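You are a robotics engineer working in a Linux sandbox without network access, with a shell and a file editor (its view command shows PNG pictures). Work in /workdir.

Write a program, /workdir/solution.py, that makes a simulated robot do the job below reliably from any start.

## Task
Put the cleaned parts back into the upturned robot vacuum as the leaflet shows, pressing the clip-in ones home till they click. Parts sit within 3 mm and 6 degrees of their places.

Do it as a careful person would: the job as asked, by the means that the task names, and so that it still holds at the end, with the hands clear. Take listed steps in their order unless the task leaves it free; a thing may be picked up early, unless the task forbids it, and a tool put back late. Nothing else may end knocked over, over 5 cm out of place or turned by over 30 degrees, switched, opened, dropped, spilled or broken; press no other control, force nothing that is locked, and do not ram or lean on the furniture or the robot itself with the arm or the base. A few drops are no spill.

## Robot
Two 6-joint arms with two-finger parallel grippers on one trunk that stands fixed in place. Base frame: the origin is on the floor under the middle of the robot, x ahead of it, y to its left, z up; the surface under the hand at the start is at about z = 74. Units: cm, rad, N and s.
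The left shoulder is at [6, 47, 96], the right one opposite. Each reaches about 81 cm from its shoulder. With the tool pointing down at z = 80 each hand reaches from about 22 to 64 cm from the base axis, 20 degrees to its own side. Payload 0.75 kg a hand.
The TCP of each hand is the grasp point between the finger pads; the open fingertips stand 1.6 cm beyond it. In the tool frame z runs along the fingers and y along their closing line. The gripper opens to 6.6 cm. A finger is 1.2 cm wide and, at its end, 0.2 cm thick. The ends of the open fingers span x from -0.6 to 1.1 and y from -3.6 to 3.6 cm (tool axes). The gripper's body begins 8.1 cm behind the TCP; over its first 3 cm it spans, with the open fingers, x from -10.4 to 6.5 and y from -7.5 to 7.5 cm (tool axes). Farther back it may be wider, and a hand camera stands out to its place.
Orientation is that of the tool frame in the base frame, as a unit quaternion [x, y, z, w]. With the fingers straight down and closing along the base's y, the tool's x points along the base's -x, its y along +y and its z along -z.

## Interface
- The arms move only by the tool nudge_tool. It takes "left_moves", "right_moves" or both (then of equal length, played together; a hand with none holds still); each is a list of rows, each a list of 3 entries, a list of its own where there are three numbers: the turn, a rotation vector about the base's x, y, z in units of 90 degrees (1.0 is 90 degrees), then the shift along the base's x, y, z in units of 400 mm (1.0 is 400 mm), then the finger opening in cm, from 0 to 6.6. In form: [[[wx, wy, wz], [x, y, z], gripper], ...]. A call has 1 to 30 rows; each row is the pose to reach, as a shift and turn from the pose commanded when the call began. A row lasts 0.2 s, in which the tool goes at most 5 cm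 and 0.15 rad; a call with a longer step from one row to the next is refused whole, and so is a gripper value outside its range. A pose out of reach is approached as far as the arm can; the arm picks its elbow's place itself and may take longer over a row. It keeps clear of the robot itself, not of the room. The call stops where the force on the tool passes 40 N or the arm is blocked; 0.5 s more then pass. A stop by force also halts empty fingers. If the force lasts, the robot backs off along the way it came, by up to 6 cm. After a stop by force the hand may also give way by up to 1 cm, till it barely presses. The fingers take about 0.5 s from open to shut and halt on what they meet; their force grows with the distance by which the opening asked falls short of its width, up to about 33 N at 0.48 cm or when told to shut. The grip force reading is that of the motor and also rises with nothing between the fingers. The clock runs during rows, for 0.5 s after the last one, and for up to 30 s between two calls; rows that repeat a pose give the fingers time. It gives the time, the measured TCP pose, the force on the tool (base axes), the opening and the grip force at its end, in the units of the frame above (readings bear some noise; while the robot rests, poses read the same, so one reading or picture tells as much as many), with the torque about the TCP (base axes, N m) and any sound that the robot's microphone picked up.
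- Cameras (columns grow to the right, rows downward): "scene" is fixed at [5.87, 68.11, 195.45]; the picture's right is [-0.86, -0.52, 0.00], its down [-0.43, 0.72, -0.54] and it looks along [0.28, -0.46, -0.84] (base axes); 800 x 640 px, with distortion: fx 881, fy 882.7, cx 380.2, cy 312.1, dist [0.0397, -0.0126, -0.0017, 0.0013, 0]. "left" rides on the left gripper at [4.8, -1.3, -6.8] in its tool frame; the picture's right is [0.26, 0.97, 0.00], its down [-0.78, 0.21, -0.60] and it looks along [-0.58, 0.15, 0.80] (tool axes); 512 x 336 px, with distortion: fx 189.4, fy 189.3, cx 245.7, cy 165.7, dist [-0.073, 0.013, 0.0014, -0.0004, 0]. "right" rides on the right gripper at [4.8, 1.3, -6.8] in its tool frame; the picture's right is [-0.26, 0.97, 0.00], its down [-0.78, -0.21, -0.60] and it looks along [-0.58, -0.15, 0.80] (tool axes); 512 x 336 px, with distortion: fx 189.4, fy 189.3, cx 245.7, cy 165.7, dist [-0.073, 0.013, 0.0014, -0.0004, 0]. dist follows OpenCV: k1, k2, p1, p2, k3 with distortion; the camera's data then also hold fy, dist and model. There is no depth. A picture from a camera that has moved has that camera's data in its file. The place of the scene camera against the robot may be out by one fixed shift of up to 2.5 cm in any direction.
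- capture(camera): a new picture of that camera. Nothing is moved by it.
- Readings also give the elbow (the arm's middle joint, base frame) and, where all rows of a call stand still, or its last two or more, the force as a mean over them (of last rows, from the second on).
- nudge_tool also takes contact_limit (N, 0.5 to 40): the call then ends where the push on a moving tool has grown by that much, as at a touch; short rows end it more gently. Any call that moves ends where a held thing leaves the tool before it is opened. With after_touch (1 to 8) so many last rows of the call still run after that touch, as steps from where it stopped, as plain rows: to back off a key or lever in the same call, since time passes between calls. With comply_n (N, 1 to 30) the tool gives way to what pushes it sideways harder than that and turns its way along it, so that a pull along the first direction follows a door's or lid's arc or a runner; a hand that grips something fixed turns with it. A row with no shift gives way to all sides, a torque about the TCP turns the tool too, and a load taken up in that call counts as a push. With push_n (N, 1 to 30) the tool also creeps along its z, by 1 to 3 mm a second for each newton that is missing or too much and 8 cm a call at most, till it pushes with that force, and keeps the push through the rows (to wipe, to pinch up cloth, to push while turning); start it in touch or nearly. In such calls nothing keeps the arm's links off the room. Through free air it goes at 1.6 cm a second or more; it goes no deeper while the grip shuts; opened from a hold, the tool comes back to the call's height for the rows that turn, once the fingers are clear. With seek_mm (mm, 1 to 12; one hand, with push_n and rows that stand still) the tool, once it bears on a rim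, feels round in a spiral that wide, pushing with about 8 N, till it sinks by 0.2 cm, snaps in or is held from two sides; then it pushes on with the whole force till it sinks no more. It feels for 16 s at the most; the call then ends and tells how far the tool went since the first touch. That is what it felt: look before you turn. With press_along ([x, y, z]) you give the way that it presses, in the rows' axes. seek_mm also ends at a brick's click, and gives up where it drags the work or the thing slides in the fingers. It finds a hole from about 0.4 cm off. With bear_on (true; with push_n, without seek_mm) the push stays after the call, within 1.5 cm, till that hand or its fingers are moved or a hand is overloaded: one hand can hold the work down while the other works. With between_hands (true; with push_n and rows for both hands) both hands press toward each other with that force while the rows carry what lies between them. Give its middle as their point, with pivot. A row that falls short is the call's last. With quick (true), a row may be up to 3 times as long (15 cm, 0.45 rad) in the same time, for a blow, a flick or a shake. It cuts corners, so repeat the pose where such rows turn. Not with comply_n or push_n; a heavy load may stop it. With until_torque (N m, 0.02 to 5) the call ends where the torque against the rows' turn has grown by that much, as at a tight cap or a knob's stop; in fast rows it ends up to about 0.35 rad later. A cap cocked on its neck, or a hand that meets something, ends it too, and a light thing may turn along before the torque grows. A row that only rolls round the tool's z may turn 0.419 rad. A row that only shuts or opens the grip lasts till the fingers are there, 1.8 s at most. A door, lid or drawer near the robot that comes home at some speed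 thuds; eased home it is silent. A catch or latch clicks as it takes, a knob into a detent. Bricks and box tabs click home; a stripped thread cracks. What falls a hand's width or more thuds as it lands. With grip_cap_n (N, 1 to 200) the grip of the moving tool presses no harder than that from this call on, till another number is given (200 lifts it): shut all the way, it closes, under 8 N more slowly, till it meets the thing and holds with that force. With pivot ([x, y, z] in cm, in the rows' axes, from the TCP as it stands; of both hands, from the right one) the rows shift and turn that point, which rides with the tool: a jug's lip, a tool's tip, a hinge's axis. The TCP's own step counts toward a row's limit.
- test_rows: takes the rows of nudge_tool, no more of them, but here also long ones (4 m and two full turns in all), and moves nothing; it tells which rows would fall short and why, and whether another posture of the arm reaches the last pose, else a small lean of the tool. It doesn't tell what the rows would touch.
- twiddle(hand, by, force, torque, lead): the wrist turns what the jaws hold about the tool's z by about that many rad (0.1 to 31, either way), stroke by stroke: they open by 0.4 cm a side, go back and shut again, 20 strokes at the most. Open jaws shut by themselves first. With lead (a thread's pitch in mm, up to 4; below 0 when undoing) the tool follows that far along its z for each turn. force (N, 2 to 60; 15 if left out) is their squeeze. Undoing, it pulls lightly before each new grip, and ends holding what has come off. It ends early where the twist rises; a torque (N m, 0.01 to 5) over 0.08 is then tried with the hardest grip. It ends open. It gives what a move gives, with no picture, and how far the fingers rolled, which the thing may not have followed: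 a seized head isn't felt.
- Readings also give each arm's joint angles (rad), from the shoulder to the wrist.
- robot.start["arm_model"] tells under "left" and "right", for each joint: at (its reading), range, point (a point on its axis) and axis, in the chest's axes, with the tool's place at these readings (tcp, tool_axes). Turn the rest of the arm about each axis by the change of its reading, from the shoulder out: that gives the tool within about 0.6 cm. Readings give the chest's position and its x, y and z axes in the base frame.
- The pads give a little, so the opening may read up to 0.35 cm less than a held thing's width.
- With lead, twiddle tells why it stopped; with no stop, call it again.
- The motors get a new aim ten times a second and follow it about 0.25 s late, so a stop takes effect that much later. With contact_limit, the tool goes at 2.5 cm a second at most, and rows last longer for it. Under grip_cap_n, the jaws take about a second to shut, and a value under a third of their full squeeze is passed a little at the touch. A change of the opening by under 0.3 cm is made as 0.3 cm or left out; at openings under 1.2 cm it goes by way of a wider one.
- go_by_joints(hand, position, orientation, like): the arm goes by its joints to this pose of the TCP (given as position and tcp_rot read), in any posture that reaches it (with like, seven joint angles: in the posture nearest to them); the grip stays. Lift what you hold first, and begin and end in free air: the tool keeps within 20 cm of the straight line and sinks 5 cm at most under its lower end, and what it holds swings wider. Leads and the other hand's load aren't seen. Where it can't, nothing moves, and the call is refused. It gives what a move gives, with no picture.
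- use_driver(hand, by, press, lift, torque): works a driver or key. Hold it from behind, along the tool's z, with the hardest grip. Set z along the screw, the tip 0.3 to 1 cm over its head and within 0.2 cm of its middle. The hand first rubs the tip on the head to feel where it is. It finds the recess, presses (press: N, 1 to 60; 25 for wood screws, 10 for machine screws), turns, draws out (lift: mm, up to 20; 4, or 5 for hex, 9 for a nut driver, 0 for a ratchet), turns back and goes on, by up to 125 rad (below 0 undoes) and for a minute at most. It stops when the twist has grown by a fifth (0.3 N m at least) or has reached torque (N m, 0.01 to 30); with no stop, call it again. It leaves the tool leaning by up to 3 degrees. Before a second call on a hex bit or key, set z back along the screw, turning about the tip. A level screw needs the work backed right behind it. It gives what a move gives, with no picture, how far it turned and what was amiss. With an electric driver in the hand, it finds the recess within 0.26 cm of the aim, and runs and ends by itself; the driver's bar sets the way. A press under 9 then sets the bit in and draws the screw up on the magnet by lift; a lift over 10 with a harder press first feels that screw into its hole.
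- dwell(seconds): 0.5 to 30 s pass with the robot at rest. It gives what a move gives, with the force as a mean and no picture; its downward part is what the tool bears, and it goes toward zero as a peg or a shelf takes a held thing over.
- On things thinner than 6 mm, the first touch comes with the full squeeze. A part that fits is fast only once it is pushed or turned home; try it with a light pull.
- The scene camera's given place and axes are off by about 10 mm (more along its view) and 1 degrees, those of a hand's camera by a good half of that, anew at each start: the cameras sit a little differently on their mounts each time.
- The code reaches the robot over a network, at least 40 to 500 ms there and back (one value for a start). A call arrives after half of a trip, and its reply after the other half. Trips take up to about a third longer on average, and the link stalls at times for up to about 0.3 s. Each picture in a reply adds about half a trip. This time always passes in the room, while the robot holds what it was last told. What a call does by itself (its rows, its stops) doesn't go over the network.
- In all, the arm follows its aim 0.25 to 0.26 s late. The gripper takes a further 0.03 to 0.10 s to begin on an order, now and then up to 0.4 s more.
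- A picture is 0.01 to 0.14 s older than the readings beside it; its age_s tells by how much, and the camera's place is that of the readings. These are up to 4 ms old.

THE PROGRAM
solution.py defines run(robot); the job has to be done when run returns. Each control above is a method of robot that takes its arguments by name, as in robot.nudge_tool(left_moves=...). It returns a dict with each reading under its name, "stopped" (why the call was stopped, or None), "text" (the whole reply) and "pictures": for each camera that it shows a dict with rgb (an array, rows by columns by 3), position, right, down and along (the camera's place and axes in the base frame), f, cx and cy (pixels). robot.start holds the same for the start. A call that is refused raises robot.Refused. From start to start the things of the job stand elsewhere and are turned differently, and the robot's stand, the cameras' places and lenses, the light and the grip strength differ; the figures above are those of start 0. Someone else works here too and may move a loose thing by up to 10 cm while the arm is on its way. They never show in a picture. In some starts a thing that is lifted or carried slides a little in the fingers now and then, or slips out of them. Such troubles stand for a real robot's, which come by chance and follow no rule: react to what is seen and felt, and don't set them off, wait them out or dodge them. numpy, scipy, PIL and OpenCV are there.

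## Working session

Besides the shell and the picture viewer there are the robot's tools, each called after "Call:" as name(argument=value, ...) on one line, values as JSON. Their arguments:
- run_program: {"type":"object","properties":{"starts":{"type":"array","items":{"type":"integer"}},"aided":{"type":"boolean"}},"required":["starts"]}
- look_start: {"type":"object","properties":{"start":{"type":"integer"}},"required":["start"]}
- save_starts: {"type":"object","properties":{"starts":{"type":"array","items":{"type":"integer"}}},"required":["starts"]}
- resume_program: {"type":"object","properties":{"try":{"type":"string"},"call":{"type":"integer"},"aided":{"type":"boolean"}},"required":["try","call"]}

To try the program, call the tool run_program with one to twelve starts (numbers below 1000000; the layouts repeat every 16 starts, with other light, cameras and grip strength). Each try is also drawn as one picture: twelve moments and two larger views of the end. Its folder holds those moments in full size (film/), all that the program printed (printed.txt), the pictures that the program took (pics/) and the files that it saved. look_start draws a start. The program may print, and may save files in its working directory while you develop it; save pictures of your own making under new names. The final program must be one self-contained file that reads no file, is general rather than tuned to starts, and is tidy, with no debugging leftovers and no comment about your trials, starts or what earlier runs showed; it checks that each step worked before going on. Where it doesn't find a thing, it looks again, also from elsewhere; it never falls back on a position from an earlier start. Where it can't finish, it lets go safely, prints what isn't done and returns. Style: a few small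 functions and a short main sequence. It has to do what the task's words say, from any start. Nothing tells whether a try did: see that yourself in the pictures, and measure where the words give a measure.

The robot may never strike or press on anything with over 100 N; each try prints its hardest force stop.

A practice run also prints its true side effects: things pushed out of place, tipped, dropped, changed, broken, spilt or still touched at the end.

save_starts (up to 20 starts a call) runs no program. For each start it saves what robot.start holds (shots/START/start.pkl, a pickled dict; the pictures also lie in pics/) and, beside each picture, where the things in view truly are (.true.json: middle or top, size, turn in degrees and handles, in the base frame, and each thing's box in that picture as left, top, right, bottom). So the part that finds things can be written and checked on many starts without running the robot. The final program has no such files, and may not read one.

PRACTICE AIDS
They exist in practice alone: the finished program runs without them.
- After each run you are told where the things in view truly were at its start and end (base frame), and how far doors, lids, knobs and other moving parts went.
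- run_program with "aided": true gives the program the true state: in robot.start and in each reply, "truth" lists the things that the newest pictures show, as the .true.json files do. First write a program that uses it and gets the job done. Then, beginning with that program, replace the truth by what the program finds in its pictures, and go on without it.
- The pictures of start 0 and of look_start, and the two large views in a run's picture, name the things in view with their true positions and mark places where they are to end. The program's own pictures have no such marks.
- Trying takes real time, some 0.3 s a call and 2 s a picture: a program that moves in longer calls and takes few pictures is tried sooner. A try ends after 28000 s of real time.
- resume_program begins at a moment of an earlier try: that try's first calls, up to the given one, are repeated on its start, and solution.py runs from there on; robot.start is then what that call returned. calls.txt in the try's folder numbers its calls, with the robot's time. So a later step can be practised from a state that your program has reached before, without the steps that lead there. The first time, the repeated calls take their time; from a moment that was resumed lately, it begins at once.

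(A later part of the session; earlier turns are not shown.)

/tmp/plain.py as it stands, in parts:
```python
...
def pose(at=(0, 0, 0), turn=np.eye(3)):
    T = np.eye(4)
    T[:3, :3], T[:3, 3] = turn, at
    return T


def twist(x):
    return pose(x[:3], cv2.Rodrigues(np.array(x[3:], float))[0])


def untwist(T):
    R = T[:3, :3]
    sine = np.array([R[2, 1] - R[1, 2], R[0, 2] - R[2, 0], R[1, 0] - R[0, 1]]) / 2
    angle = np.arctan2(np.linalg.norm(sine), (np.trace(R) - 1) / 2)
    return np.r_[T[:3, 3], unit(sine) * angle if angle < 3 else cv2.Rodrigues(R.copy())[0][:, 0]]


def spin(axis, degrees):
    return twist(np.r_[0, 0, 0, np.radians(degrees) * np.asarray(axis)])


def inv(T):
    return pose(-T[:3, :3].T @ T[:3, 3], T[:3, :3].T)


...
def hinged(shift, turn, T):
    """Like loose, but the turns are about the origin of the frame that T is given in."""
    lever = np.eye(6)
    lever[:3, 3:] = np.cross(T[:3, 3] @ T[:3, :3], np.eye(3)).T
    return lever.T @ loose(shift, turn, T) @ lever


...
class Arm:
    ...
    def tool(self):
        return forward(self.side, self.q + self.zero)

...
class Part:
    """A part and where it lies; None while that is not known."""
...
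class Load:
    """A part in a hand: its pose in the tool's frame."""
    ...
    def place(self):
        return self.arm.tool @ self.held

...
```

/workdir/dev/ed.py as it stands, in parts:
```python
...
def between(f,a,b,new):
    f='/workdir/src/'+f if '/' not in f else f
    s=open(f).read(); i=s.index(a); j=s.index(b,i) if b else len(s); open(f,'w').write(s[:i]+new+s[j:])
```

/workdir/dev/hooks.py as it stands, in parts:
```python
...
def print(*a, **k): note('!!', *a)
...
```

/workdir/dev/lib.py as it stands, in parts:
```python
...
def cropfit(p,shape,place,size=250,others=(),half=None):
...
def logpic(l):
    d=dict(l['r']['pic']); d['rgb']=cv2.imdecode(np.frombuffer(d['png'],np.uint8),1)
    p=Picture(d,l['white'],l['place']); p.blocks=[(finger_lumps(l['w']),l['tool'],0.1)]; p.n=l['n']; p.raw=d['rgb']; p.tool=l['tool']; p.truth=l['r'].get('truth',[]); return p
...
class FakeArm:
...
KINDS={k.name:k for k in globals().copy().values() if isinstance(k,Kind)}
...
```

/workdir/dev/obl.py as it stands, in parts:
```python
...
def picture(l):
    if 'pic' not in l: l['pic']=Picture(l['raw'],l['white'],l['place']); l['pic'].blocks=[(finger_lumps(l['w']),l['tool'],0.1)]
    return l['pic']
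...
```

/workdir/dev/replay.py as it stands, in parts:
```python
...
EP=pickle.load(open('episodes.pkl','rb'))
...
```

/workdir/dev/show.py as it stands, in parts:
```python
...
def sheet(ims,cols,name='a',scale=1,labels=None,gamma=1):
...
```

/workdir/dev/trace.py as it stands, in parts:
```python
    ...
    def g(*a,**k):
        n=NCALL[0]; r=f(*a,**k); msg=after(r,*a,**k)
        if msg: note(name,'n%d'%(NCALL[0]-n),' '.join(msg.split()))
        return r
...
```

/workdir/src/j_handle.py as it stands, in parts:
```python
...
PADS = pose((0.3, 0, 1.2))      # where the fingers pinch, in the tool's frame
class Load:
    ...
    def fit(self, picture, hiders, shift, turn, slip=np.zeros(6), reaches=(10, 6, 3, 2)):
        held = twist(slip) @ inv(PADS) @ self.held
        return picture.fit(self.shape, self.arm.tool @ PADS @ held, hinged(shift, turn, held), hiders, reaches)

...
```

```bash
cd /workdir/dev; cp -r ../src ../src_016; cat > /tmp/e1.py <<'EOF'
from ed import *
between('j_handle.py','    def fit(self, picture, hiders, shift','def find_again','''    def fit(self, picture, hiders, shift, turn, sag=0.0, tip=0.0):
        down = -self.arm.tool[2, :3] * [1, 0, 1]
        held = pose(sag * down) @ spin(Y, tip) @ inv(PADS) @ self.held
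        return picture.fit(self.shape, self.arm.tool @ PADS @ held, hinged(shift, turn, held), hiders, RE)

    def check(self, picture, hiders=(), margin=0.05):
        """Refit the part in the hand. It is taken as slid or tipped between the pads only if that fits much better, and about as well."""
        usual, first = self.part.kind.usual, not self.quality
        best = still = self.fit(picture, hiders, *(P1 if first else (0.015, 0.15)))

        def merit(fit):
            return fit.quality if fit is still else fit.quality - margin * usual - max(self.quality - fit.quality, 0)

        for tip in (0, -9, 9, -20, 20, -32, 32):
            best = max([best, *(self.fit(picture, hiders, *P2, sag, tip) for sag in SAGS)], key=merit)
            if best.quality > 0.8 * usual:
                break
        if best.quality > 0.45 * usual and (first or best is not still):
            self.held, self.quality = inv(self.arm.tool) @ best.place, self.quality or min(best.quality, 0.9 * usual)
        return best


RE = (6, 4, 3, 2)
P1 = ((0.1, 0.03, 0.12), (0.6, 1.2, 0.6))
P2 = ((0.25, 0.005, 0.25), (0.05, 5, 0.05))
SAGS = (0, 0.55)


''')
EOF
cat ed.py; PYTHONPATH=. python3 /tmp/e1.py; sed -n 25,60p ../src/j_handle.py; python3 replay.py
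```

```text
def sub(f,a,b,cnt=1):
    f='/workdir/src/'+f if '/' not in f else f
    s=open(f).read(); assert a in s,(f,a); open(f,'w').write(s.replace(a,b,cnt))
def between(f,a,b,new):
    f='/workdir/src/'+f if '/' not in f else f
    s=open(f).read(); i=s.index(a); j=s.index(b,i) if b else len(s); open(f,'w').write(s[:i]+new+s[j:])
    @property
    def points(self):
        return apply(self.held, lattice(*[(-0.5, 0.5)] * 2, (0, 1)) * self.part.kind.size)

    def tool_for(self, place):
        return place @ inv(self.held)

    def fit(self, picture, hiders, shift, turn, sag=0.0, tip=0.0):
        down = -self.arm.tool[2, :3] * [1, 0, 1]
        held = pose(sag * down) @ spin(Y, tip) @ inv(PADS) @ self.held
        return picture.fit(self.shape, self.arm.tool @ PADS @ held, hinged(shift, turn, held), hiders, RE)

    def check(self, picture, hiders=(), margin=0.05):
        """Refit the part in the hand. It is taken as slid or tipped between the pads only if that fits much better, and about as well."""
        usual, first = self.part.kind.usual, not self.quality
        best = still = self.fit(picture, hiders, *(P1 if first else (0.015, 0.15)))

        def merit(fit):
            return fit.quality if fit is still else fit.quality - margin * usual - max(self.quality - fit.quality, 0)

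        for tip in (0, -9, 9, -20, 20, -32, 32):
            best = max([best, *(self.fit(picture, hiders, *P2, sag, tip) for sag in SAGS)], key=merit)
            if best.quality > 0.8 * usual:
                break
        if best.quality > 0.45 * usual and (first or best is not still):
            self.held, self.quality = inv(self.arm.tool) @ best.place, self.quality or min(best.quality, 0.9 * usual)
        return best


RE = (6, 4, 3, 2)
P1 = ((0.1, 0.03, 0.12), (0.6, 1.2, 0.6))
P2 = ((0.25, 0.005, 0.25), (0.05, 5, 0.05))
SAGS = (0, 0.55)


def find_again(bench, picture, part):
battery cover 5.0    1 n14 | nom xy 0.13 z 0.15 t 1.2 | old xy 0.10 z 0.07 t 0.6 | new xy 0.08 z 0.07 t 0.9
battery cover 5.0    2 n13 | nom xy 0.84 z 0.28 t 0.8 | old xy 0.79 z 0.28 t 0.6 | new xy 0.79 z 0.28 t 0.4
battery pack 3.8     1 n14 | nom xy 0.09 z 0.06 t 0.9 | old xy 0.07 z 0.04 t 0.5 | new xy 0.07 z 0.04 t 0.5
battery pack 3.8     2 n12 | nom xy 0.10 z 0.09 t 0.7 | old xy 0.06 z 0.04 t 0.4 | new xy 0.06 z 0.04 t 0.5
cassette lid 5.6     1 n12 | nom xy 0.16 z 0.16 t 1.2 | old xy 0.13 z 0.12 t 0.9 | new xy 0.14 z 0.12 t 1.0
cassette lid 5.6     2 n11 | nom xy 0.16 z 0.14 t 1.9 | old xy 0.32 z 0.10 t 1.4 | new xy 0.22 z 0.12 t 1.6
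dust cassette 0.2    1 n 9 | nom xy 1.28 z 0.34 t 2.7 | old xy 1.31 z 0.15 t 0.5 | new xy 1.31 z 0.15 t 0.4
dust cassette 0.2    2 n 9 | nom xy 1.33 z 0.32 t 2.9 | old xy 1.34 z 0.17 t 0.5 | new xy 1.36 z 0.18 t 0.9
dust cassette 5.6    1 n 3 | nom xy 0.16 z 0.09 t 0.3 | old xy 0.23 z 0.06 t 0.1 | new xy 0.23 z 0.14 t 0.3
dust cassette 5.6    2 n 3 | nom xy 0.12 z 0.13 t 1.0 | old xy 0.26 z 0.15 t 0.6 | new xy 0.18 z 0.17 t 1.1
foam filter 4.6      1 n 5 | nom xy 0.14 z 0.24 t 1.0 | old xy 0.30 z 0.57 t 4.1 | new xy 0.15 z 0.28 t 2.2
foam filter 4.6      2 n 5 | nom xy 0.25 z 0.26 t 5.9 | old xy 0.37 z 0.70 t 5.5 | new xy 0.24 z 0.35 t 6.4
foam filter 5.2      1 n 6 | nom xy 0.13 z 0.31 t 1.7 | old xy 0.31 z 0.50 t 4.0 | new xy 0.21 z 0.32 t 2.3
foam filter 5.2      2 n 4 | nom xy 0.18 z 0.32 t 10.6 | old xy 0.42 z 0.52 t 14.7 | new xy 0.17 z 0.25 t 6.7
green roller 2.6     1 n13 | nom xy 0.08 z 0.14 t 24.4 | old xy 0.06 z 0.07 t 24.3 | new xy 0.06 z 0.07 t 24.3
green roller 2.6     2 n13 | nom xy 0.08 z 0.12 t 0.6 | old xy 0.09 z 0.09 t 0.7 | new xy 0.08 z 0.07 t 1.0
pleated filter 4.6   1 n 7 | nom xy 0.11 z 0.26 t 0.2 | old xy 0.11 z 0.06 t 0.6 | new xy 0.11 z 0.06 t 0.4
pleated filter 4.6   2 n 7 | nom xy 0.10 z 0.22 t 0.8 | old xy 0.11 z 0.05 t 0.6 | new xy 0.11 z 0.05 t 0.7
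pleated filter 5.2   1 n 3 | nom xy 0.43 z 0.48 t 2.3 | old xy 0.45 z 0.08 t 0.5 | new xy 0.45 z 0.08 t 0.5
pleated filter 5.2   2 n 3 | nom xy 0.45 z 0.45 t 3.1 | old xy 0.45 z 0.07 t 0.6 | new xy 0.45 z 0.07 t 0.4
red roller 2.6       1 n14 | nom xy 0.08 z 0.12 t 0.8 | old xy 0.06 z 0.05 t 0.6 | new xy 0.05 z 0.04 t 0.6
red roller 2.6       2 n12 | nom xy 0.07 z 0.13 t 0.9 | old xy 0.06 z 0.11 t 0.6 | new xy 0.05 z 0.05 t 0.7
roller guard 0.8     1 n15 | nom xy 0.11 z 0.05 t 0.4 | old xy 0.06 z 0.07 t 0.4 | new xy 0.06 z 0.05 t 0.4
roller guard 0.8     2 n15 | nom xy 0.12 z 0.18 t 1.0 | old xy 0.05 z 0.12 t 0.5 | new xy 0.08 z 0.17 t 0.6
side brush 2.2       1 n14 | nom xy 0.12 z 0.09 t 0.6 | old xy 0.12 z 0.09 t 1.2 | new xy 0.12 z 0.09 t 0.6
side brush 2.2       2 n14 | nom xy 0.14 z 0.14 t 3.2 | old xy 0.14 z 0.14 t 1.6 | new xy 0.14 z 0.16 t 5.7
swivel caster 3.1    1 n11 | nom xy 0.10 z 0.27 t 0.7 | old xy 0.16 z 0.14 t 1.3 | new xy 0.15 z 0.12 t 1.5
swivel caster 3.1    2 n11 | nom xy 0.15 z 0.26 t 0.4 | old xy 0.15 z 0.13 t 2.4 | new xy 0.16 z 0.12 t 1.3
wheel unit 1.9       1 n15 | nom xy 0.14 z 0.20 t 1.3 | old xy 0.12 z 0.12 t 1.6 | new xy 0.10 z 0.08 t 0.8
wheel unit 1.9       2 n15 | nom xy 0.14 z 0.20 t 2.5 | old xy 0.14 z 0.19 t 2.6 | new xy 0.11 z 0.10 t 0.5
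```

```bash
cd /workdir/dev; python3 replay.py brush foam caster -v | awk '{print}' | cut -c1-230
```

```text
015_start0 542 1 q0.69 nom [ 0.13 -0.03  0.21 -0.16] old [-0.32  0.12 -0.71 -0.77] new [-0.   -0.09 -0.31 -4.13] tilt 5 dev [ 0.   0.1  0.4 -0.3 -4.5 -0.7]
015_start0 550 2 q0.20 nom [ 0.08  0.02  0.08 -0.89] old [ 0.41  0.31 -1.11 10.14] new [-0.01 -0.03 -0.44 -4.98] tilt 10 dev [ 0.   0.1  0.4 -0.3 -4.5 -0.7]
015_start0 552 3 q0.52 nom [ 0.08 -0.01  0.21 -0.75] old [-0.3   0.34 -1.56 10.3 ] new [-0.01 -0.07 -0.31 -4.97] tilt 10 dev [ 0.   0.1  0.4 -0.3 -4.5 -0.7]
015_start0 568 4 q0.30 nom [ 0.11 -0.02  0.28  0.3 ] old [-0.92  0.32 -0.68  8.36] new [-0.15 -0.09 -0.18  4.69] tilt 11 dev [ 0.   0.1  0.4 -0.3 -4.5 -0.7]
015_start0 850 1 q1.00 nom [-0.04  0.03 -0.1  -0.37] old [-0.06  0.08 -0.02 -0.82] new [-0.06  0.08 -0.02 -0.66] tilt 1 dev [-0.   0.  -0.2  0.1  0.2 -0.2]
015_start0 866 2 q0.81 nom [-0.05 -0.02 -0.2  -0.6 ] old [-0.07  0.03 -0.12 -0.68] new [-0.07  0.02 -0.12 -0.69] tilt 1 dev [-0.   0.  -0.2  0.1  0.2 -0.2]
015_start0 1164 1 q0.93 nom [0.03 0.05 0.06 0.07] old [0.06 0.09 0.02 0.84] new [0.03 0.07 0.05 0.23] tilt 2 dev [-0.2  0.  -0.2 -0.  -0.1  0.5]
015_start0 1181 2 q0.89 nom [ 0.04 -0.01  0.   -0.52] old [ 0.06  0.03 -0.04 -1.59] new [ 0.03  0.01 -0.01 -0.54] tilt 2 dev [-0.2  0.  -0.2 -0.  -0.1  0.5]
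015_start0 1232 1 q0.98 nom [ 0.06 -0.04 -0.14  1.35] old [ 0.05 -0.   -0.1  -0.81] new [ 0.05 -0.01 -0.09  0.97] tilt 4 dev [ 0.1  0.  -0.5  0.7 -0.4  0.4]
015_start0 1241 2 q1.02 nom [ 0.11 -0.01 -0.16  0.43] old [ 0.09  0.03 -0.12 -1.58] new [ 0.1   0.03 -0.11 -0.01] tilt 2 dev [ 0.1  0.  -0.5  0.7 -0.4  0.4]
015_start12 485 1 q0.81 nom [-0.07 -0.19  0.41 -0.26] old [-0.14  0.07  0.13  5.43] new [-0.09  0.03 -0.34  0.02] tilt 2 dev [-0.2 -0.   0.7 -0.3 -1.8 -0.4]
015_start12 948 1 q1.10 nom [-0.09 -0.   -0.28  0.07] old [-0.01 -0.06 -0.15 -1.44] new [-0.05 -0.05 -0.08  0.85] tilt 4 dev [ 0.1  0.1 -0.2  0.7 -1.5  0.4]
015_start12 987 2 q1.18 nom [-0.07  0.05 -0.22 -0.77] old [ 0.   -0.01 -0.09 -1.69] new [-0.04 -0.   -0.02  0.  ] tilt 2 dev [ 0.1  0.1 -0.2  0.7 -1.5  0.4]
015_start15 713 1 q0.50 nom [-0.    0.02 -0.2  -0.81] old [ 0.08 -0.02 -0.08  8.36] new [-0.06  0.01 -0.23 -0.95] tilt 5 dev [ 0.2 -0.  -0.  -0.  -0.  -0.1]
015_start15 743 2 q0.44 nom [ 0.35 -0.03 -0.4  13.09] old [ 0.26 -0.04 -0.34  2.86] new [ 0.3  -0.05 -0.44 13.14] tilt 1 dev [ 0.2 -0.  -0.  -0.  -0.  -0.1]
015_start15 1088 1 q1.04 nom [ 0.15  0.   -0.2   0.14] old [ 0.13  0.04 -0.09 -1.47] new [ 0.13  0.03 -0.11 -1.42] tilt 5 dev [-0.1  0.  -0.1  0.6  1.7  0.1]
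015_start15 1098 2 q0.78 nom [ 0.15 -0.02 -0.23 -0.53] old [ 0.14  0.02 -0.12 -1.74] new [ 0.14  0.01 -0.14 -1.57] tilt 2 dev [-0.1  0.  -0.1  0.6  1.7  0.1]
015_start15 1401 1 q1.03 nom [ 0.07  0.05 -0.03 -0.16] old [ 0.04  0.07 -0.05 -1.52] new [ 0.02  0.05 -0.01 -0.05] tilt 3 dev [-0.2  0.  -0.1  0.1  0.6  0.8]
015_start15 1413 2 q1.00 nom [ 0.04 -0.01 -0.07 -1.31] old [ 0.01  0.01 -0.09 -2.67] new [-0.01 -0.01 -0.05 -0.85] tilt 3 dev [-0.2  0.  -0.1  0.1  0.6  0.8]
015_start2 588 1 q0.66 nom [ 0.19 -0.01 -0.29  1.64] old [ 0.16  0.08 -0.37  2.87] new [ 0.12 -0.11 -0.24  1.71] tilt 1 dev [ 0.2 -0.1  0.1  0.6 -0.2 -0.5]
015_start2 597 2 q0.32 nom [ 0.3  -0.04 -0.26 -0.94] old [ 0.28  0.05 -0.34 -4.3 ] new [ 0.23 -0.14 -0.21 -1.09] tilt 5 dev [ 0.2 -0.1  0.1  0.6 -0.2 -0.5]
015_start2 798 1 q1.27 nom [-0.01  0.06 -0.17 -0.35] old [-0.06  0.01 -0.06 -0.28] new [-0.06  0.01 -0.06 -0.15] tilt 1 dev [-0.1  0.  -0.1  0.3  0.2  0.8]
015_start2 809 2 q1.17 nom [ 0.07  0.15 -0.04 -0.39] old [ 0.02  0.1   0.07 -0.83] new [ 0.03  0.11  0.07 -0.52] tilt 1 dev [-0.1  0.  -0.1  0.3  0.2  0.8]
015_start2 1176 1 q1.13 nom [0.13 0.11 0.11 0.18] old [0.14 0.11 0.15 0.28] new [0.14 0.11 0.16 0.15] tilt 2 dev [ 0.  -0.  -0.  -0.4 -0.2  0.1]
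015_start2 1191 2 q1.07 nom [ 0.07  0.1   0.   -0.56] old [ 0.09  0.1   0.04 -0.41] new [ 0.08  0.1   0.04 -0.39] tilt 1 dev [ 0.  -0.  -0.  -0.4 -0.2  0.1]
015_start2 1240 1 q1.04 nom [ 0.18 -0.03  0.1  -0.27] old [ 0.13 -0.01  0.13 -1.47] new [ 0.14 -0.02  0.13 -0.52] tilt 5 dev [0.1 0.  0.1 0.7 0.  0.3]
015_start2 1252 2 q1.02 nom [ 0.16  0.08  0.05 -0.52] old [ 0.11  0.1   0.08 -1.64] new [ 0.12  0.09  0.08 -0.77] tilt 2 dev [0.1 0.  0.1 0.7 0.  0.3]
015_start4 722 1 q1.01 nom [ 0.06  0.2  -0.49  1.79] old [ 0.04  0.32 -0.26  0.65] new [ 0.02  0.29 -0.27  2.48] tilt 2 dev [-0.1  0.1 -0.1  0.7  2.6 -0.8]
015_start4 738 2 q0.88 nom [ 0.25  0.33 -0.4  -0.38] old [ 0.15  0.27 -0.21  3.35] new [ 0.16  0.34 -0.24  2.88] tilt 3 dev [-0.1  0.1 -0.1  0.7  7.2 -0.8]
015_start5 515 1 q0.58 nom [ 0.21 -0.01 -0.32  0.67] old [ 0.21  0.1  -0.5   1.91] new [ 0.17 -0.15 -0.27  0.57] tilt 1 dev [ 0.2 -0.1  0.   0.7 -0.6 -0.6]
015_start5 526 2 q0.32 nom [ 0.27 -0.07 -0.27  1.06] old [ 0.23  0.13 -0.42 -0.53] new [ 0.23 -0.21 -0.21  0.79] tilt 3 dev [ 0.2 -0.1  0.   0.7 -0.6 -0.6]
015_start5 528 3 q0.64 nom [ 0.06 -0.08 -0.2   0.16] old [ 0.06  0.13 -0.24 -2.59] new [ 0.03 -0.21 -0.14 -0.05] tilt 4 dev [ 0.2 -0.1  0.   0.7 -0.6 -0.6]
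015_start5 551 4 q0.29 nom [ 0.21 -0.06 -0.29  1.29] old [ 0.22  0.15 -0.33 -1.78] new [ 0.17 -0.19 -0.23  1.02] tilt 3 dev [ 0.2 -0.1  0.   0.7 -0.6 -0.6]
015_start5 727 1 q1.10 nom [ 0.05 -0.09 -0.24  0.88] old [ 0.01 -0.07 -0.05 -0.81] new [ 0.03 -0.07 -0.07 -0.11] tilt 3 dev [ 0.   0.  -0.3 -0.5  0.6  0.4]
015_start5 745 2 q0.85 nom [-0.01 -0.05 -0.28  0.05] old [-0.05 -0.03 -0.09 -1.68] new [-0.03 -0.03 -0.11 -1.1 ] tilt 2 dev [ 0.   0.  -0.3 -0.5  0.6  0.4]
015_start5 1114 1 q0.94 nom [-0.1  -0.05  0.13  0.38] old [-0.1  -0.06  0.1  -2.68] new [-0.11 -0.06  0.13  0.28] tilt 4 dev [ 0.1 -0.  -0.  -0.3 -0.2  0.5]
015_start5 1123 2 q0.94 nom [ 0.02 -0.03  0.02  0.13] old [ 0.02 -0.04 -0.   -2.93] new [ 0.01 -0.04  0.02  0.04] tilt 3 dev [ 0.1 -0.  -0.  -0.3 -0.2  0.5]
015_start5 1173 1 q1.02 nom [0.04 0.03 0.05 0.19] old [-0.02  0.03  0.04 -0.38] new [-0.01  0.03  0.05  0.28] tilt 4 dev [ 0.1 -0.  -0.2  0.4  1.2  0.7]
015_start5 1191 2 q0.96 nom [ 0.08 -0.01  0.11  0.39] old [ 0.02 -0.01  0.1  -0.56] new [ 0.03 -0.01  0.11 -0.17] tilt 1 dev [ 0.1 -0.  -0.2  0.4  1.2  0.7]
015_start9 531 1 q0.91 nom [-0.02 -0.09 -0.23  0.25] old [-0.06 -0.05 -0.27  0.43] new [-0.04 -0.02 -0.22  0.94] tilt 1 dev [ 0.1 -0.   0.1  1.1 -1.1 -0.1]
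015_start9 541 2 q0.59 nom [-0.06 -0.01 -0.21 -0.17] old [-0.1   0.04 -0.25 -0.54] new [-0.07  0.06 -0.2  -0.64] tilt 1 dev [ 0.1 -0.   0.1  1.1 -1.1 -0.1]
015_start9 811 1 q1.09 nom [ 0.07  0.05 -0.09 -0.22] old [ 0.26  0.19 -0.2  -0.55] new [ 0.23  0.18 -0.17 -0.42] tilt 3 dev [-0.1  0.   0.1 -0.2  1.2 -0.1]
015_start9 824 2 q0.86 nom [-0.01  0.09 -0.1   0.01] old [ 0.17  0.24 -0.19 -1.87] new [ 0.15  0.22 -0.16 -1.35] tilt 2 dev [-0.1  0.   0.1 -0.2  1.2 -0.1]
015_start9 1199 1 q1.07 nom [-0.11 -0.04  0.04 -0.67] old [-0.11 -0.05  0.02 -0.32] new [-0.11 -0.06  0.03 -0.84] tilt 3 dev [ 0.2  0.  -0.1 -0.4  0.8 -0.1]
015_start9 1208 2 q0.99 nom [-0.03 -0.06  0.   -0.36] old [-0.03 -0.07 -0.01 -1.25] new [-0.04 -0.07 -0.01 -0.82] tilt 2 dev [ 0.2  0.  -0.1 -0.4  0.8 -0.1]
015_start9 1256 1 q0.91 nom [ 0.08  0.21 -0.17 -0.31] old [ 0.1   0.22 -0.21  0.17] new [ 0.08  0.22 -0.2  -0.25] tilt 1 dev [-0.   0.  -0.1 -0.3 -0.2 -0. ]
015_start9 1268 2 q0.93 nom [ 0.4  -0.1   0.48  0.29] old [ 0.42 -0.09  0.44 -0.22] new [ 0.4  -0.09  0.45  0.26] tilt 2 dev [-0.   0.  -0.1 -0.3 -0.2 -0. ]
015_start9 1270 3 q0.90 nom [ 0.44 -0.09  0.47  0.19] old [ 0.45 -0.08  0.43 -0.33] new [ 0.44 -0.08  0.44  0.16] tilt 4 dev [-0.   0.  -0.1 -0.3 -0.2 -0. ]
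015_start9 1286 4 q0.90 nom [ 0.5  -0.16  0.53 -0.3 ] old [ 0.51 -0.15  0.49 -0.1 ] new [ 0.5  -0.15  0.5  -0.35] tilt 1 dev [-0.   0.  -0.1 -0.3 -0.2 -0. ]
016_start1 480 1 q0.88 nom [ 0.06  0.08  0.51 -4.08] old [-0.33  0.37  0.92  0.18] new [ 0.26  0.01 -0.24  3.85] tilt 7 dev [ 0.   0.2  0.6 -1.1 -8.8 -0.1]
016_start1 492 2 q0.41 nom [  0.08   0.33   0.51 -21.21] old [ -0.28   0.67   0.91 -28.95] new [  0.24   0.17  -0.23 -13.03] tilt 30 dev [ 0.   0.2  0.6 -1.1 -8.8 -0.1]
016_start1 494 3 q0.75 nom [  0.04   0.32   0.56 -24.82] old [ -0.34   0.83   1.2  -33.58] new [ 0.21 -0.1  -0.44 -6.37] tilt 35 dev [  0.    0.2   0.8  -1.1 -19.   -0.2]
016_start1 510 4 q0.68 nom [  0.03   0.48   0.52 -40.77] old [ -0.21   1.36   1.75 -43.09] new [ 0.18 -0.14 -0.52 -3.88] tilt 50 dev [  0.3   0.2   1.   -1.1 -37.5  -0.4]
016_start1 1366 1 q1.02 nom [-0.02 -0.02 -0.37 -0.15] old [-0.03 -0.14 -0.26 -0.81] new [ 0.06 -0.09 -0.13  0.26] tilt 4 dev [-0.1  0.  -0.2 -0.3  1.3 -0.3]
016_start1 1378 2 q1.15 nom [-0.02 -0.01 -0.34 -0.29] old [-0.04 -0.13 -0.23 -5.8 ] new [ 0.04 -0.08 -0.1   0.65] tilt 6 dev [-0.1  0.  -0.2 -0.3  1.3 -0.3]
016_start3 652 1 q0.77 nom [-0.01 -0.04 -0.13 -0.36] old [ 0.03  0.27 -0.37  5.84] new [-0.   -0.02 -0.2  -1.07] tilt 3 dev [ 0.1 -0.  -0.   0.4 -1.5 -0.3]
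016_start3 663 2 q0.81 nom [ 0.04  0.05 -0.16  1.79] old [ 0.06  0.4  -0.35 -4.58] new [ 0.05  0.08 -0.22  3.03] tilt 5 dev [ 0.1 -0.  -0.   0.4 -1.5 -0.3]
016_start3 976 1 q1.10 nom [ 0.11  0.05 -0.03 -0.22] old [ 0.1   0.03 -0.03 -0.37] new [ 0.1   0.02 -0.02 -0.47] tilt 4 dev [-0.  -0.  -0.   0.1  0.7 -0.3]
016_start3 989 2 q0.94 nom [ 0.06  0.04 -0.09  0.38] old [ 0.04  0.02 -0.08 -0.57] new [ 0.04  0.02 -0.08 -0.46] tilt 1 dev [-0.  -0.  -0.   0.1  0.7 -0.3]
016_start3 1669 1 q1.07 nom [-0.04  0.09  0.05 -0.16] old [-0.01  0.1  -0.01  0.64] new [ 0.    0.1  -0.    0.22] tilt 2 dev [-0.2  0.   0.   0.4 -1.2  0.6]
016_start3 1682 2 q0.97 nom [-0.03 -0.01 -0.06 -0.61] old [-0.    0.01 -0.12 -1.04] new [ 0.01  0.01 -0.11 -0.98] tilt 2 dev [-0.2  0.   0.   0.4 -1.2  0.6]
016_start3 1748 1 q1.01 nom [ 0.05  0.    0.03 -0.55] old [ 0.05 -0.01  0.03 -0.58] new [ 0.05 -0.02  0.02 -0.53] tilt 2 dev [ 0.   0.  -0.1  0.2 -0.   0.1]
016_start3 1757 2 q0.76 nom [  0.08   0.02  -0.08 -11.78] old [0.09 0.01 0.12 0.76] new [-0.12  0.09 -0.32 21.09] tilt 15 dev [  0.6   0.    0.2   0.2 -38.2   0.1]
016_start3 1759 3 q0.74 nom [  0.13  -0.04  -0.19 -16.65] old [ 0.16 -0.05  0.01  0.86] new [-0.08  0.02 -0.42 21.19] tilt 18 dev [  0.6   0.    0.2   0.2 -38.2   0.1]
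016_start3 1770 4 q0.66 nom [ 0.18 -0.03 -0.13 17.02] old [ 0.15 -0.01  0.07 -0.72] new [ 0.05  0.02 -0.41 19.1 ] tilt 1 dev [  0.6   0.    0.2   0.2 -38.2   0.1]
016_start6 823 1 q0.92 nom [ 0.08 -0.11 -0.21  0.31] old [ 0.08  0.   -0.23  2.06] new [ 0.09  0.01 -0.24  0.94] tilt 1 dev [ 0.1 -0.   0.1 -0.1 -1.5  0.5]
016_start6 832 2 q0.38 nom [ 0.05 -0.07 -0.29  0.58] old [ 0.05  0.05 -0.31 -0.8 ] new [ 0.06  0.05 -0.32 -0.02] tilt 1 dev [ 0.1 -0.   0.1 -0.1 -1.5  0.5]
016_start6 1082 1 q1.09 nom [-0.04  0.04 -0.1  -1.  ] old [-0.1   0.06  0.01 -0.95] new [-0.1   0.06  0.01 -0.96] tilt 3 dev [-0.1  0.  -0.1  0.2 -0.3  0.4]
016_start6 1093 2 q1.06 nom [-0.01  0.01 -0.17 -0.43] old [-0.08  0.04 -0.06 -0.54] new [-0.08  0.03 -0.06 -0.5 ] tilt 1 dev [-0.1  0.  -0.1  0.2 -0.3  0.4]
016_start6 1095 3 q1.04 nom [-0.1  -0.05 -0.08 -0.71] old [-0.16 -0.03  0.03 -0.79] new [-0.16 -0.03  0.03 -0.75] tilt 3 dev [-0.1  0.  -0.1  0.2 -0.3  0.4]
016_start6 1107 4 q1.05 nom [-0.09  0.01 -0.14 -0.52] old [-0.16  0.03 -0.03 -0.38] new [-0.16  0.02 -0.03 -0.45] tilt 1 dev [-0.1  0.  -0.1  0.2 -0.3  0.4]
016_start6 1367 1 q1.08 nom [-0.01  0.01  0.04  0.61] old [ 0.04  0.03 -0.03 -0.25] new [ 0.02  0.02 -0.01  0.35] tilt 3 dev [-0.  -0.   0.1 -0.7 -0.2  0.5]
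016_start6 1377 2 q1.04 nom [-0.05 -0.01  0.01 -0.04] old [-0.    0.01 -0.06 -0.35] new [-0.02  0.   -0.04 -0.32] tilt 1 dev [-0.  -0.   0.1 -0.7 -0.2  0.5]
016_start6 1423 1 q1.07 nom [-0.03  0.18 -0.08 -0.65] old [ 0.02  0.18 -0.11 -2.02] new [ 0.02  0.18 -0.1  -1.26] tilt 4 dev [ 0.   0.   0.  -0.6 -1.1 -0.1]
016_start6 1433 2 q1.03 nom [ 0.01  0.15 -0.05 -1.12] old [ 0.06  0.15 -0.08 -2.45] new [ 0.06  0.15 -0.07 -1.96] tilt 3 dev [ 0.   0.   0.  -0.6 -1.1 -0.1]
016_start7 1353 1 q0.71 nom [-0.06 -0.1  -0.15  0.48] old [ 0.02  0.47 -0.6  -5.46] new [ 0.04  0.42 -0.54 -3.74] tilt 9 dev [-0.4 -0.1  0.3 -0.7 -4.6 -0.8]
016_start7 1553 1 q1.09 nom [-0.03 -0.02 -0.41  0.11] old [ 0.   -0.04 -0.06  3.05] new [ 0.02 -0.05 -0.09  3.84] tilt 4 dev [ 0.2  0.1 -0.3  1.   4.2 -0.2]
016_start7 1566 2 q1.03 nom [-0.03  0.01 -0.42  0.1 ] old [ 0.01  0.02 -0.07 -2.47] new [ 0.03  0.01 -0.1  -1.69] tilt 3 dev [ 0.2  0.1 -0.3  1.   4.2 -0.2]
016_start7 1909 1 q1.08 nom [-0.05 -0.11  0.05 -0.74] old [ 0.01 -0.13 -0.03  1.22] new [-0.   -0.13  0.01  0.63] tilt 2 dev [ 0.1  0.   0.   0.3  2.  -0.3]
016_start7 1919 2 q1.07 nom [-0.05 -0.04 -0.   -0.05] old [ 0.   -0.06 -0.09 -1.72] new [-0.01 -0.06 -0.04 -1.31] tilt 2 dev [ 0.1  0.   0.   0.3  2.  -0.3]
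016_start8 517 1 q0.61 nom [-0.05 -0.06 -0.15 -1.16] old [-0.48  0.05 -0.87 -0.46] new [-0.09 -0.13 -0.33 -1.92] tilt 3 dev [ 0.2  0.1  0.1  0.2 -1.8  0.2]
016_start8 527 2 q0.59 nom [-0.03 -0.05 -0.17 -0.53] old [-0.43  0.05 -0.91 -4.81] new [-0.06 -0.12 -0.34 -1.86] tilt 5 dev [ 0.2  0.1  0.1  0.2 -1.8  0.2]
foam filter 4.6      1 n 5 | nom xy 0.14 z 0.24 t 1.0 | old xy 0.30 z 0.57 t 4.1 | new xy 0.15 z 0.28 t 2.2
foam filter 4.6      2 n 5 | nom xy 0.25 z 0.26 t 5.9 | old xy 0.37 z 0.70 t 5.5 | new xy 0.24 z 0.35 t 6.4
foam filter 5.2      1 n 6 | nom xy 0.13 z 0.31 t 1.7 | old xy 0.31 z 0.50 t 4.0 | new xy 0.21 z 0.32 t 2.3
foam filter 5.2      2 n 4 | nom xy 0.18 z 0.32 t 10.6 | old xy 0.42 z 0.52 t 14.7 | new xy 0.17 z 0.25 t 6.7
side brush 2.2       1 n14 | nom xy 0.12 z 0.09 t 0.6 | old xy 0.12 z 0.09 t 1.2 | new xy 0.12 z 0.09 t 0.6
side brush 2.2       2 n14 | nom xy 0.14 z 0.14 t 3.2 | old xy 0.14 z 0.14 t 1.6 | new xy 0.14 z 0.16 t 5.7
swivel caster 3.1    1 n11 | nom xy 0.10 z 0.27 t 0.7 | old xy 0.16 z 0.14 t 1.3 | new xy 0.15 z 0.12 t 1.5
swivel caster 3.1    2 n11 | nom xy 0.15 z 0.26 t 0.4 | old xy 0.15 z 0.13 t 2.4 | new xy 0.16 z 0.12 t 1.3
```

```bash
cd /workdir/dev; sed -i 's/for tip in (0, -9, 9, -20, 20, -32, 32):/for tip in (0, -9, 9, -20, 20):/' ../src/j_handle.py; python3 replay.py brush -v | grep -E "016_start3|^side" | cut -c1-230;  python3 replay.py lid wheel -v | cut -c1-200 | awk '/ 2 q| 3 q| 4 q|^cass|^wheel/'
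```

```text
016_start3 1669 1 q1.07 nom [-0.04  0.09  0.05 -0.16] old [-0.01  0.1  -0.01  0.64] new [ 0.    0.1  -0.    0.22] tilt 2 dev [-0.2  0.   0.   0.4 -1.2  0.6]
016_start3 1682 2 q0.97 nom [-0.03 -0.01 -0.06 -0.61] old [-0.    0.01 -0.12 -1.04] new [ 0.01  0.01 -0.11 -0.98] tilt 2 dev [-0.2  0.   0.   0.4 -1.2  0.6]
016_start3 1748 1 q1.01 nom [ 0.05  0.    0.03 -0.55] old [ 0.05 -0.01  0.03 -0.58] new [ 0.05 -0.02  0.02 -0.53] tilt 2 dev [ 0.   0.  -0.1  0.2 -0.   0.1]
016_start3 1757 2 q0.76 nom [  0.08   0.02  -0.08 -11.78] old [0.09 0.01 0.12 0.76] new [-0.12  0.1  -0.33 21.  ] tilt 15 dev [  0.6   0.    0.2   0.2 -38.1   0.1]
016_start3 1759 3 q0.74 nom [  0.13  -0.04  -0.19 -16.65] old [ 0.16 -0.05  0.01  0.86] new [-0.09  0.03 -0.43 21.1 ] tilt 18 dev [  0.6   0.    0.2   0.2 -38.1   0.1]
016_start3 1770 4 q0.67 nom [ 0.18 -0.03 -0.13 17.02] old [ 0.15 -0.01  0.07 -0.72] new [ 0.05  0.02 -0.43 19.01] tilt 1 dev [  0.6   0.    0.2   0.2 -38.1   0.1]
side brush 2.2       1 n14 | nom xy 0.12 z 0.09 t 0.6 | old xy 0.12 z 0.09 t 1.2 | new xy 0.12 z 0.09 t 0.6
side brush 2.2       2 n14 | nom xy 0.14 z 0.14 t 3.2 | old xy 0.14 z 0.14 t 1.6 | new xy 0.14 z 0.16 t 5.7
015_start0 758 2 q0.45 nom [ 0.29  0.06 -0.09  0.47] old [ 0.6   0.02 -0.08  2.17] new [ 0.13  0.05 -0.17  0.31] tilt 0 dev [-0.1 -0.   0.   0.1 -0.2 -0.6]
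015_start0 760 3 q0.63 nom [ 0.24 -0.02 -0.08  0.02] old [ 0.87 -0.11  0.05 -0.92] new [ 0.09 -0.03 -0.16 -0.12] tilt 3 dev [-0.1 -0.   0.   0.1 -0.2 -0.6]
015_start0 775 4 q0.82 nom [ 0.32 -0.07 -0.53 -1.43] old [ 1.09 -0.22 -0.02  2.87] new [ 0.15 -0.07 -0.13  0.64] tilt 4 dev [ 0.1 -0.   0.   0.1 -7.1 -0.5]
015_start0 974 2 q0.68 nom [-0.05 -0.2   0.08  1.18] old [-0.04 -0.11  0.04  0.73] new [-0.04 -0.11  0.04  0.89] tilt 0 dev [ 0.1 -0.   0.1 -0.2 -0.2 -0.6]
015_start0 1035 2 q0.57 nom [-0.04 -0.03  0.14 -0.5 ] old [-0.02  0.14  0.06 -1.44] new [-0.02  0.02  0.04  0.2 ] tilt 2 dev [-0.   0.   0.   0.9 -0.6  0.1]
015_start0 1037 3 q0.62 nom [ 0.04 -0.17  0.18  0.18] old [ 0.07  0.32  0.01 -0.78] new [ 0.05 -0.12  0.09  0.71] tilt 2 dev [-0.   0.   0.   0.9 -0.6  0.1]
015_start0 1051 4 q0.54 nom [ 0.07 -0.03  0.18 -1.81] old [0.06 0.34 0.54 0.64] new [ 0.09  0.02  0.08 -1.39] tilt 2 dev [-0.   0.   0.   0.9 -0.6  0.1]
015_start12 761 2 q0.48 nom [ 0.04 -0.05  0.04  0.56] old [-0.19 -0.02 -0.    0.65] new [-0.16 -0.01  0.01  0.41] tilt 0 dev [-0.3  0.  -0.2  0.1  0.4  0.5]
015_start12 763 3 q0.50 nom [ 0.28 -0.05 -0.08 -0.34] old [ 1.16 -0.12  0.02 -0.28] new [ 0.08 -0.01 -0.11 -0.32] tilt 3 dev [-0.3  0.  -0.2  0.1  0.4  0.5]
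015_start12 778 4 q0.48 nom [ 0.25 -0.01 -0.19  0.12] old [ 1.91 -0.14 -0.01  3.58] new [ 0.05  0.04 -0.22  0.15] tilt 1 dev [-0.3  0.  -0.2  0.1  0.4  0.5]
015_start15 872 2 q0.54 nom [-0.08 -0.04 -0.09 -0.33] old [-0.13 -0.03 -0.12 -1.68] new [-0.09 -0.03 -0.1  -1.04] tilt 2 dev [-0.1  0.   0.1  0.4  0.3 -0.9]
015_start15 874 3 q0.62 nom [-0.13 -0.03 -0.14 -0.14] old [-0.18 -0.02 -0.17 -1.43] new [-0.15 -0.01 -0.15 -0.87] tilt 4 dev [-0.1  0.   0.1  0.4  0.3 -0.9]
015_start15 888 4 q0.54 nom [-0.14 -0.03 -0.07 -0.19] old [-0.2  -0.01 -0.1   0.41] new [-0.16 -0.01 -0.08  0.12] tilt 2 dev [-0.1  0.   0.1  0.4  0.3 -0.9]
015_start15 1200 2 q0.73 nom [ 0.06  0.06 -0.16 -0.32] old [ 0.03  0.04  0.01 -1.67] new [ 0.05  0.03 -0.02 -0.23] tilt 2 dev [ 0.1  0.  -0.1 -0.3 -0.1  0.3]
015_start15 1355 2 q0.57 nom [-0.07 -0.04 -0.03  0.48] old [-0.08 -0.03  0.06 -0.51] new [-0.12  0.06 -0.14  0.09] tilt 1 dev [-0.1  0.1  0.2 -0.5  1.4  0.1]
015_start2 745 2 q0.56 nom [-0.07  0.09 -0.18  0.65] old [ 0.22  0.1  -0.16  1.24] new [-0.27  0.09 -0.16  0.58] tilt 1 dev [-0.2 -0.   0.1 -0.6  0.1 -0.5]
015_start2 911 2 q0.82 nom [-0.07 -0.08 -0.03 -8.71] old [-0.06 -0.1  -0.2  -7.77] new [-0.08  0.01  0.06 -0.76] tilt 11 dev [ 0.2  0.  -0.3  0.6 -8.2  0.5]
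015_start2 913 3 q0.75 nom [-0.46 -0.48 -0.03 -8.97] old [-0.57 -0.58  0.33 -2.59] new [-0.48 -0.39  0.07 -0.86] tilt 10 dev [ 0.2  0.  -0.3  0.6 -8.2  0.5]
015_start2 944 4 q0.87 nom [-0.03 -0.15  0.05  3.65] old [-0.05 -0.11  0.18  0.25] new [-0.05 -0.04  0.13 -1.5 ] tilt 3 dev [ 0.2  0.  -0.3  0.6 -8.2  0.5]
015_start2 1125 2 q0.97 nom [ 0.1  -0.02  0.13 -0.33] old [ 0.16 -0.1   0.31  1.2 ] new [ 0.1  -0.11  0.2  -0.32] tilt 1 dev [ 0.1 -0.  -0.1  0.4 -0.8 -0.1]
015_start5 679 2 q0.70 nom [ 0.17 -0.08 -0.08 -0.67] old [ 0.37 -0.06 -0.1  -0.24] new [ 0.08 -0.06 -0.11 -0.51] tilt 1 dev [-0.1  0.  -0.  -0.  -0.1  0.8]
015_start5 916 2 q0.73 nom [ 0.01  0.05 -0.04  1.46] old [ 0.02  0.01 -0.03  0.38] new [ 0.02  0.01 -0.03  0.52] tilt 0 dev [ 0.3  0.  -0.2 -0.5 -0.5 -0.3]
015_start5 1066 2 q0.71 nom [0.12 0.26 0.18 0.52] old [0.1  0.22 0.17 0.05] new [0.11 0.22 0.17 0.11] tilt 1 dev [ 0.1  0.   0.  -0.1 -1.2  0.2]
015_start9 680 2 q0.80 nom [ 0.17 -0.07 -0.15  1.23] old [ 0.65 -0.06 -0.02  3.07] new [ 0.51 -0.06 -0.16  3.85] tilt 0 dev [ 0.6 -0.   0.2  0.3 -5.6 -0.4]
015_start9 682 3 q0.65 nom [ 0.21 -0.07 -0.26  1.16] old [ 0.99 -0.11 -0.07  0.79] new [ 0.56 -0.06 -0.26  1.16] tilt 2 dev [ 0.6 -0.   0.2  0.3 -5.6 -0.4]
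015_start9 698 4 q0.79 nom [ 0.2   0.04 -0.42  4.69] old [ 0.19  0.03 -0.06  1.11] new [ 0.17  0.05 -0.07  1.1 ] tilt 0 dev [ 0.2 -0.   0.   0.2 -6.3 -0.4]
015_start9 981 2 q0.47 nom [-0.07 -0.07  0.56  0.83] old [-0.06 -0.07 -0.03 -1.35] new [-0.08 -0.03 -0.07 -0.23] tilt 2 dev [ 0.1  0.   0.5  1.1 -3.4 -0.2]
015_start9 1149 2 q0.88 nom [ 0.03  0.07  0.17 -0.68] old [ 0.04  0.06  0.05 -0.53] new [ 0.04  0.07  0.06 -0.81] tilt 1 dev [-0.   0.   0.1 -0.2 -0.   0.4]
016_start1 746 2 q0.72 nom [-0.14 -0.02  0.25  2.51] old [-0.01 -0.02 -0.07  0.67] new [-0.21 -0.02 -0.12  0.18] tilt 0 dev [-0.1  0.   0.2 -0.3  2.5  0.1]
016_start1 748 3 q0.94 nom [-0.14  0.03  0.24  0.2 ] old [ 0.01  0.01 -0.08  0.36] new [-0.03  0.01 -0.09 -0.03] tilt 2 dev [ 0.1  0.   0.2 -0.3  1.4  0.1]
016_start1 766 4 q0.79 nom [-0.14 -0.05  0.25  2.07] old [-0.01 -0.06 -0.07  0.14] new [-0.04 -0.06 -0.08  0.61] tilt 1 dev [ 0.1  0.   0.2 -0.3  1.4  0.1]
016_start1 1021 2 q0.62 nom [ 0.04  0.02 -0.04 -1.71] old [ 0.06  0.02 -0.09 -1.48] new [ 0.05  0.02 -0.09 -1.52] tilt 2 dev [-0.   0.  -0.   0.1 -0.3  0.5]
016_start1 1023 3 q0.90 nom [ 0.53 -0.37  0.12 -0.22] old [ 0.53 -0.38  0.2  -0.44] new [ 0.53 -0.37  0.19 -0.62] tilt 2 dev [ 0.   0.  -0.1  0.1 -2.1  0.5]
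016_start1 1052 4 q0.69 nom [ 0.79 -0.39  0.28  1.32] old [ 0.79 -0.41  0.35  1.29] new [ 0.79 -0.4   0.35  1.43] tilt 0 dev [ 0.   0.  -0.1  0.1 -2.1  0.5]
016_start1 1258 2 q0.91 nom [-0.11 -0.06  0.1   1.58] old [-0.1  -0.04 -0.13  0.3 ] new [-0.1  -0.03 -0.12  0.29] tilt 1 dev [ 0.   0.   0.3  0.1 -1.5 -0. ]
016_start1 1260 3 q0.96 nom [-0.   -0.07  0.14  0.45] old [ 0.01 -0.05 -0.09  0.1 ] new [ 0.01 -0.04 -0.08  0.08] tilt 2 dev [ 0.   0.   0.3  0.1 -1.5 -0. ]
016_start1 1289 4 q0.92 nom [-0.04 -0.07  0.18  2.05] old [-0.02 -0.05 -0.04  0.6 ] new [-0.02 -0.04 -0.04  0.59] tilt 0 dev [ 0.   0.   0.3  0.1 -1.5 -0. ]
016_start3 835 2 q0.76 nom [-0.22  0.04  0.23  4.92] old [-0.25 -0.02 -0.1   0.87] new [-0.21  0.02  0.1   2.85] tilt 1 dev [ 0.1  0.1  0.1 -0.3 -2.8  1.7]
016_start3 837 3 q0.81 nom [-0.04  0.09  0.23  3.11] old [-0.07  0.02 -0.09  2.  ] new [-0.03  0.07  0.11  1.51] tilt 1 dev [ 0.1  0.1  0.1 -0.3 -2.8  1.7]
016_start3 851 4 q0.68 nom [-0.05  0.04  0.23  6.45] old [-0.1  -0.02 -0.09 -0.25] new [-0.04  0.02  0.1   3.59] tilt 1 dev [ 0.1  0.1  0.1 -0.3 -2.8  1.7]
016_start3 1113 2 q0.56 nom [ 0.02 -0.25  0.4   0.87] old [-0.16 -0.11  0.51  0.86] new [-0.02 -0.07  0.11  0.7 ] tilt 4 dev [-0.1  0.1  0.2 -0.2 -2.5  0.9]
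016_start3 1115 3 q0.78 nom [-0.02 -0.23  0.42  0.49] old [-0.46 -0.11  1.31  0.63] new [-0.05 -0.05  0.12 -0.24] tilt 6 dev [-0.1  0.1  0.2 -0.2 -2.5  0.9]
016_start3 1125 4 q0.65 nom [-0.04 -0.18  0.36 -0.62] old [-0.68 -0.15  1.54 -8.97] new [-0.08 -0.06  0.25 -0.31] tilt 12 dev [-0.2  0.1  0.1 -0.2  2.1  0.9]
016_start6 988 2 q0.47 nom [ 0.07  0.02 -0.1  -0.13] old [-0.09 -0.03 -0.1  -0.65] new [-0.04 -0.02 -0.09 -0.26] tilt 1 dev [-0.1  0.  -0.1  0.4 -0.5 -0.5]
016_start6 990 3 q0.64 nom [ 0.04  0.04 -0.04 -0.02] old [-0.12 -0.01 -0.05 -1.14] new [-0.07  0.01 -0.04 -0.41] tilt 3 dev [-0.1  0.  -0.1  0.4 -0.5 -0.5]
016_start6 1017 4 q0.47 nom [ 0.08  0.03 -0.03 -0.76] old [-0.08 -0.02 -0.04 -1.22] new [-0.03 -0.   -0.03 -0.71] tilt 2 dev [-0.1  0.  -0.1  0.4 -0.5 -0.5]
016_start6 1251 2 q0.74 nom [ 0.05 -0.14 -0.    3.7 ] old [-0.05 -0.27  0.15  0.48] new [ 0.02 -0.14 -0.04 -0.31] tilt 1 dev [-0.2  0.   0.   0.2  4.6  0.4]
016_start6 1323 2 q0.89 nom [-0.06  0.06  0.13 -0.2 ] old [-0.06  0.04  0.11 -2.77] new [-0.05  0.07  0.08  0.25] tilt 3 dev [ 0.  -0.  -0.1 -1.4 -0.1  0.1]
016_start7 1690 2 q0.81 nom [-0.06  0.08  0.01 -0.73] old [-0.11 -0.01  0.22  0.07] new [-0.06  0.07  0.04 -0.89] tilt 1 dev [-0.   0.  -0.1  0.5 -0.4 -0.5]
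016_start7 1778 2 q0.62 nom [-0.07 -0.04  0.06 -0.58] old [-0.06 -0.07  0.14 -4.79] new [-0.04 -0.06  0.09  0.04] tilt 5 dev [ 0.1 -0.  -0.1 -1.1  0.5 -0.3]
016_start7 1780 3 q0.87 nom [-0.06 -0.07  0.08 -0.47] old [-0.04 -0.09  0.17 -2.49] new [-0.03 -0.08  0.12  0.04] tilt 4 dev [ 0.1 -0.  -0.1 -1.1  0.5 -0.3]
016_start7 1813 4 q0.60 nom [-0.02 -0.04  0.07  0.21] old [-0.01 -0.06  0.15 -3.82] new [-0.   -0.05  0.1   0.85] tilt 4 dev [ 0.1 -0.  -0.1 -1.1  0.5 -0.3]
cassette lid 5.6     1 n12 | nom xy 0.16 z 0.16 t 1.2 | old xy 0.13 z 0.12 t 0.9 | new xy 0.14 z 0.12 t 1.0
cassette lid 5.6     2 n11 | nom xy 0.16 z 0.14 t 1.9 | old xy 0.32 z 0.10 t 1.4 | new xy 0.22 z 0.12 t 1.6
wheel unit 1.9       1 n15 | nom xy 0.14 z 0.20 t 1.3 | old xy 0.12 z 0.12 t 1.6 | new xy 0.10 z 0.08 t 0.8
wheel unit 1.9       2 n15 | nom xy 0.14 z 0.20 t 2.5 | old xy 0.14 z 0.19 t 2.6 | new xy 0.11 z 0.10 t 0.5
```

```bash
cd /workdir/dev; cat > /tmp/t1.py <<'EOF'
from replay import *
e=[e for e in EP if e['run']=='016_start3' and any(l['n']==1757 for l in e['pics'])][0]
k=KINDS[e['kind']]; g=k.grasps[e['grasp']]; arm=FakeArm(e['side']); arm.tool=e['tool']; arm.width=e['w']; part=Part(k); part.place=e['pre'][1]
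ld=Load(arm,part,g); ims=[]
for i,l in enumerate(e['pics'][:3]):
    p=logpic(l); arm.tool=l['tool']; arm.width=l['w']; deck=[T for n,T in l['fits'] if n=='deck']; hid=[]
    if i==2:
        print('old',l['old']*np.r_[1,1,1,[57.3]*3]); ims.append(cropfit(p,k.shape,l['tool']@twist(l['old'])@inv(g.tool),400,half=80))
        for tip in (0,-9,9,-20,20):
          for sag in (0,.55):
            f=ld.fit(p,hid,*P2,sag,tip); print(tip,sag,'%.2f'%(f.quality/k.usual),'%.0f'%f.amount,(untwist(inv(arm.tool)@f.place@g.tool)*np.r_[1,1,1,[57.3]*3]).round(1))
    ld.check(p,hid)
ims.append(cropfit(p,k.shape,ld.place,400,half=80)); sheet(ims,2,'a')
EOF
PYTHONPATH=. python3 /tmp/t1.py
```

```text
Traceback (most recent call last):
  File "/tmp/t1.py", line 1, in <module>
    from replay import *
  File "/workdir/dev/replay.py", line 1, in <module>
    from lib import *
  File "/workdir/dev/lib.py", line 3, in <module>
    for _f in sorted(glob.glob('/workdir/src/[a-z]_*.py')): exec(compile(open(_f).read(),_f,'exec'))
                                                            ~~~~^^^^^^^^^^^^^^^^^^^^^^^^^^^^^^^^^^^^
  File "/workdir/src/a_geometry.py", line 5, in <module>
    import cv2
ModuleNotFoundError: No module named 'cv2'
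```

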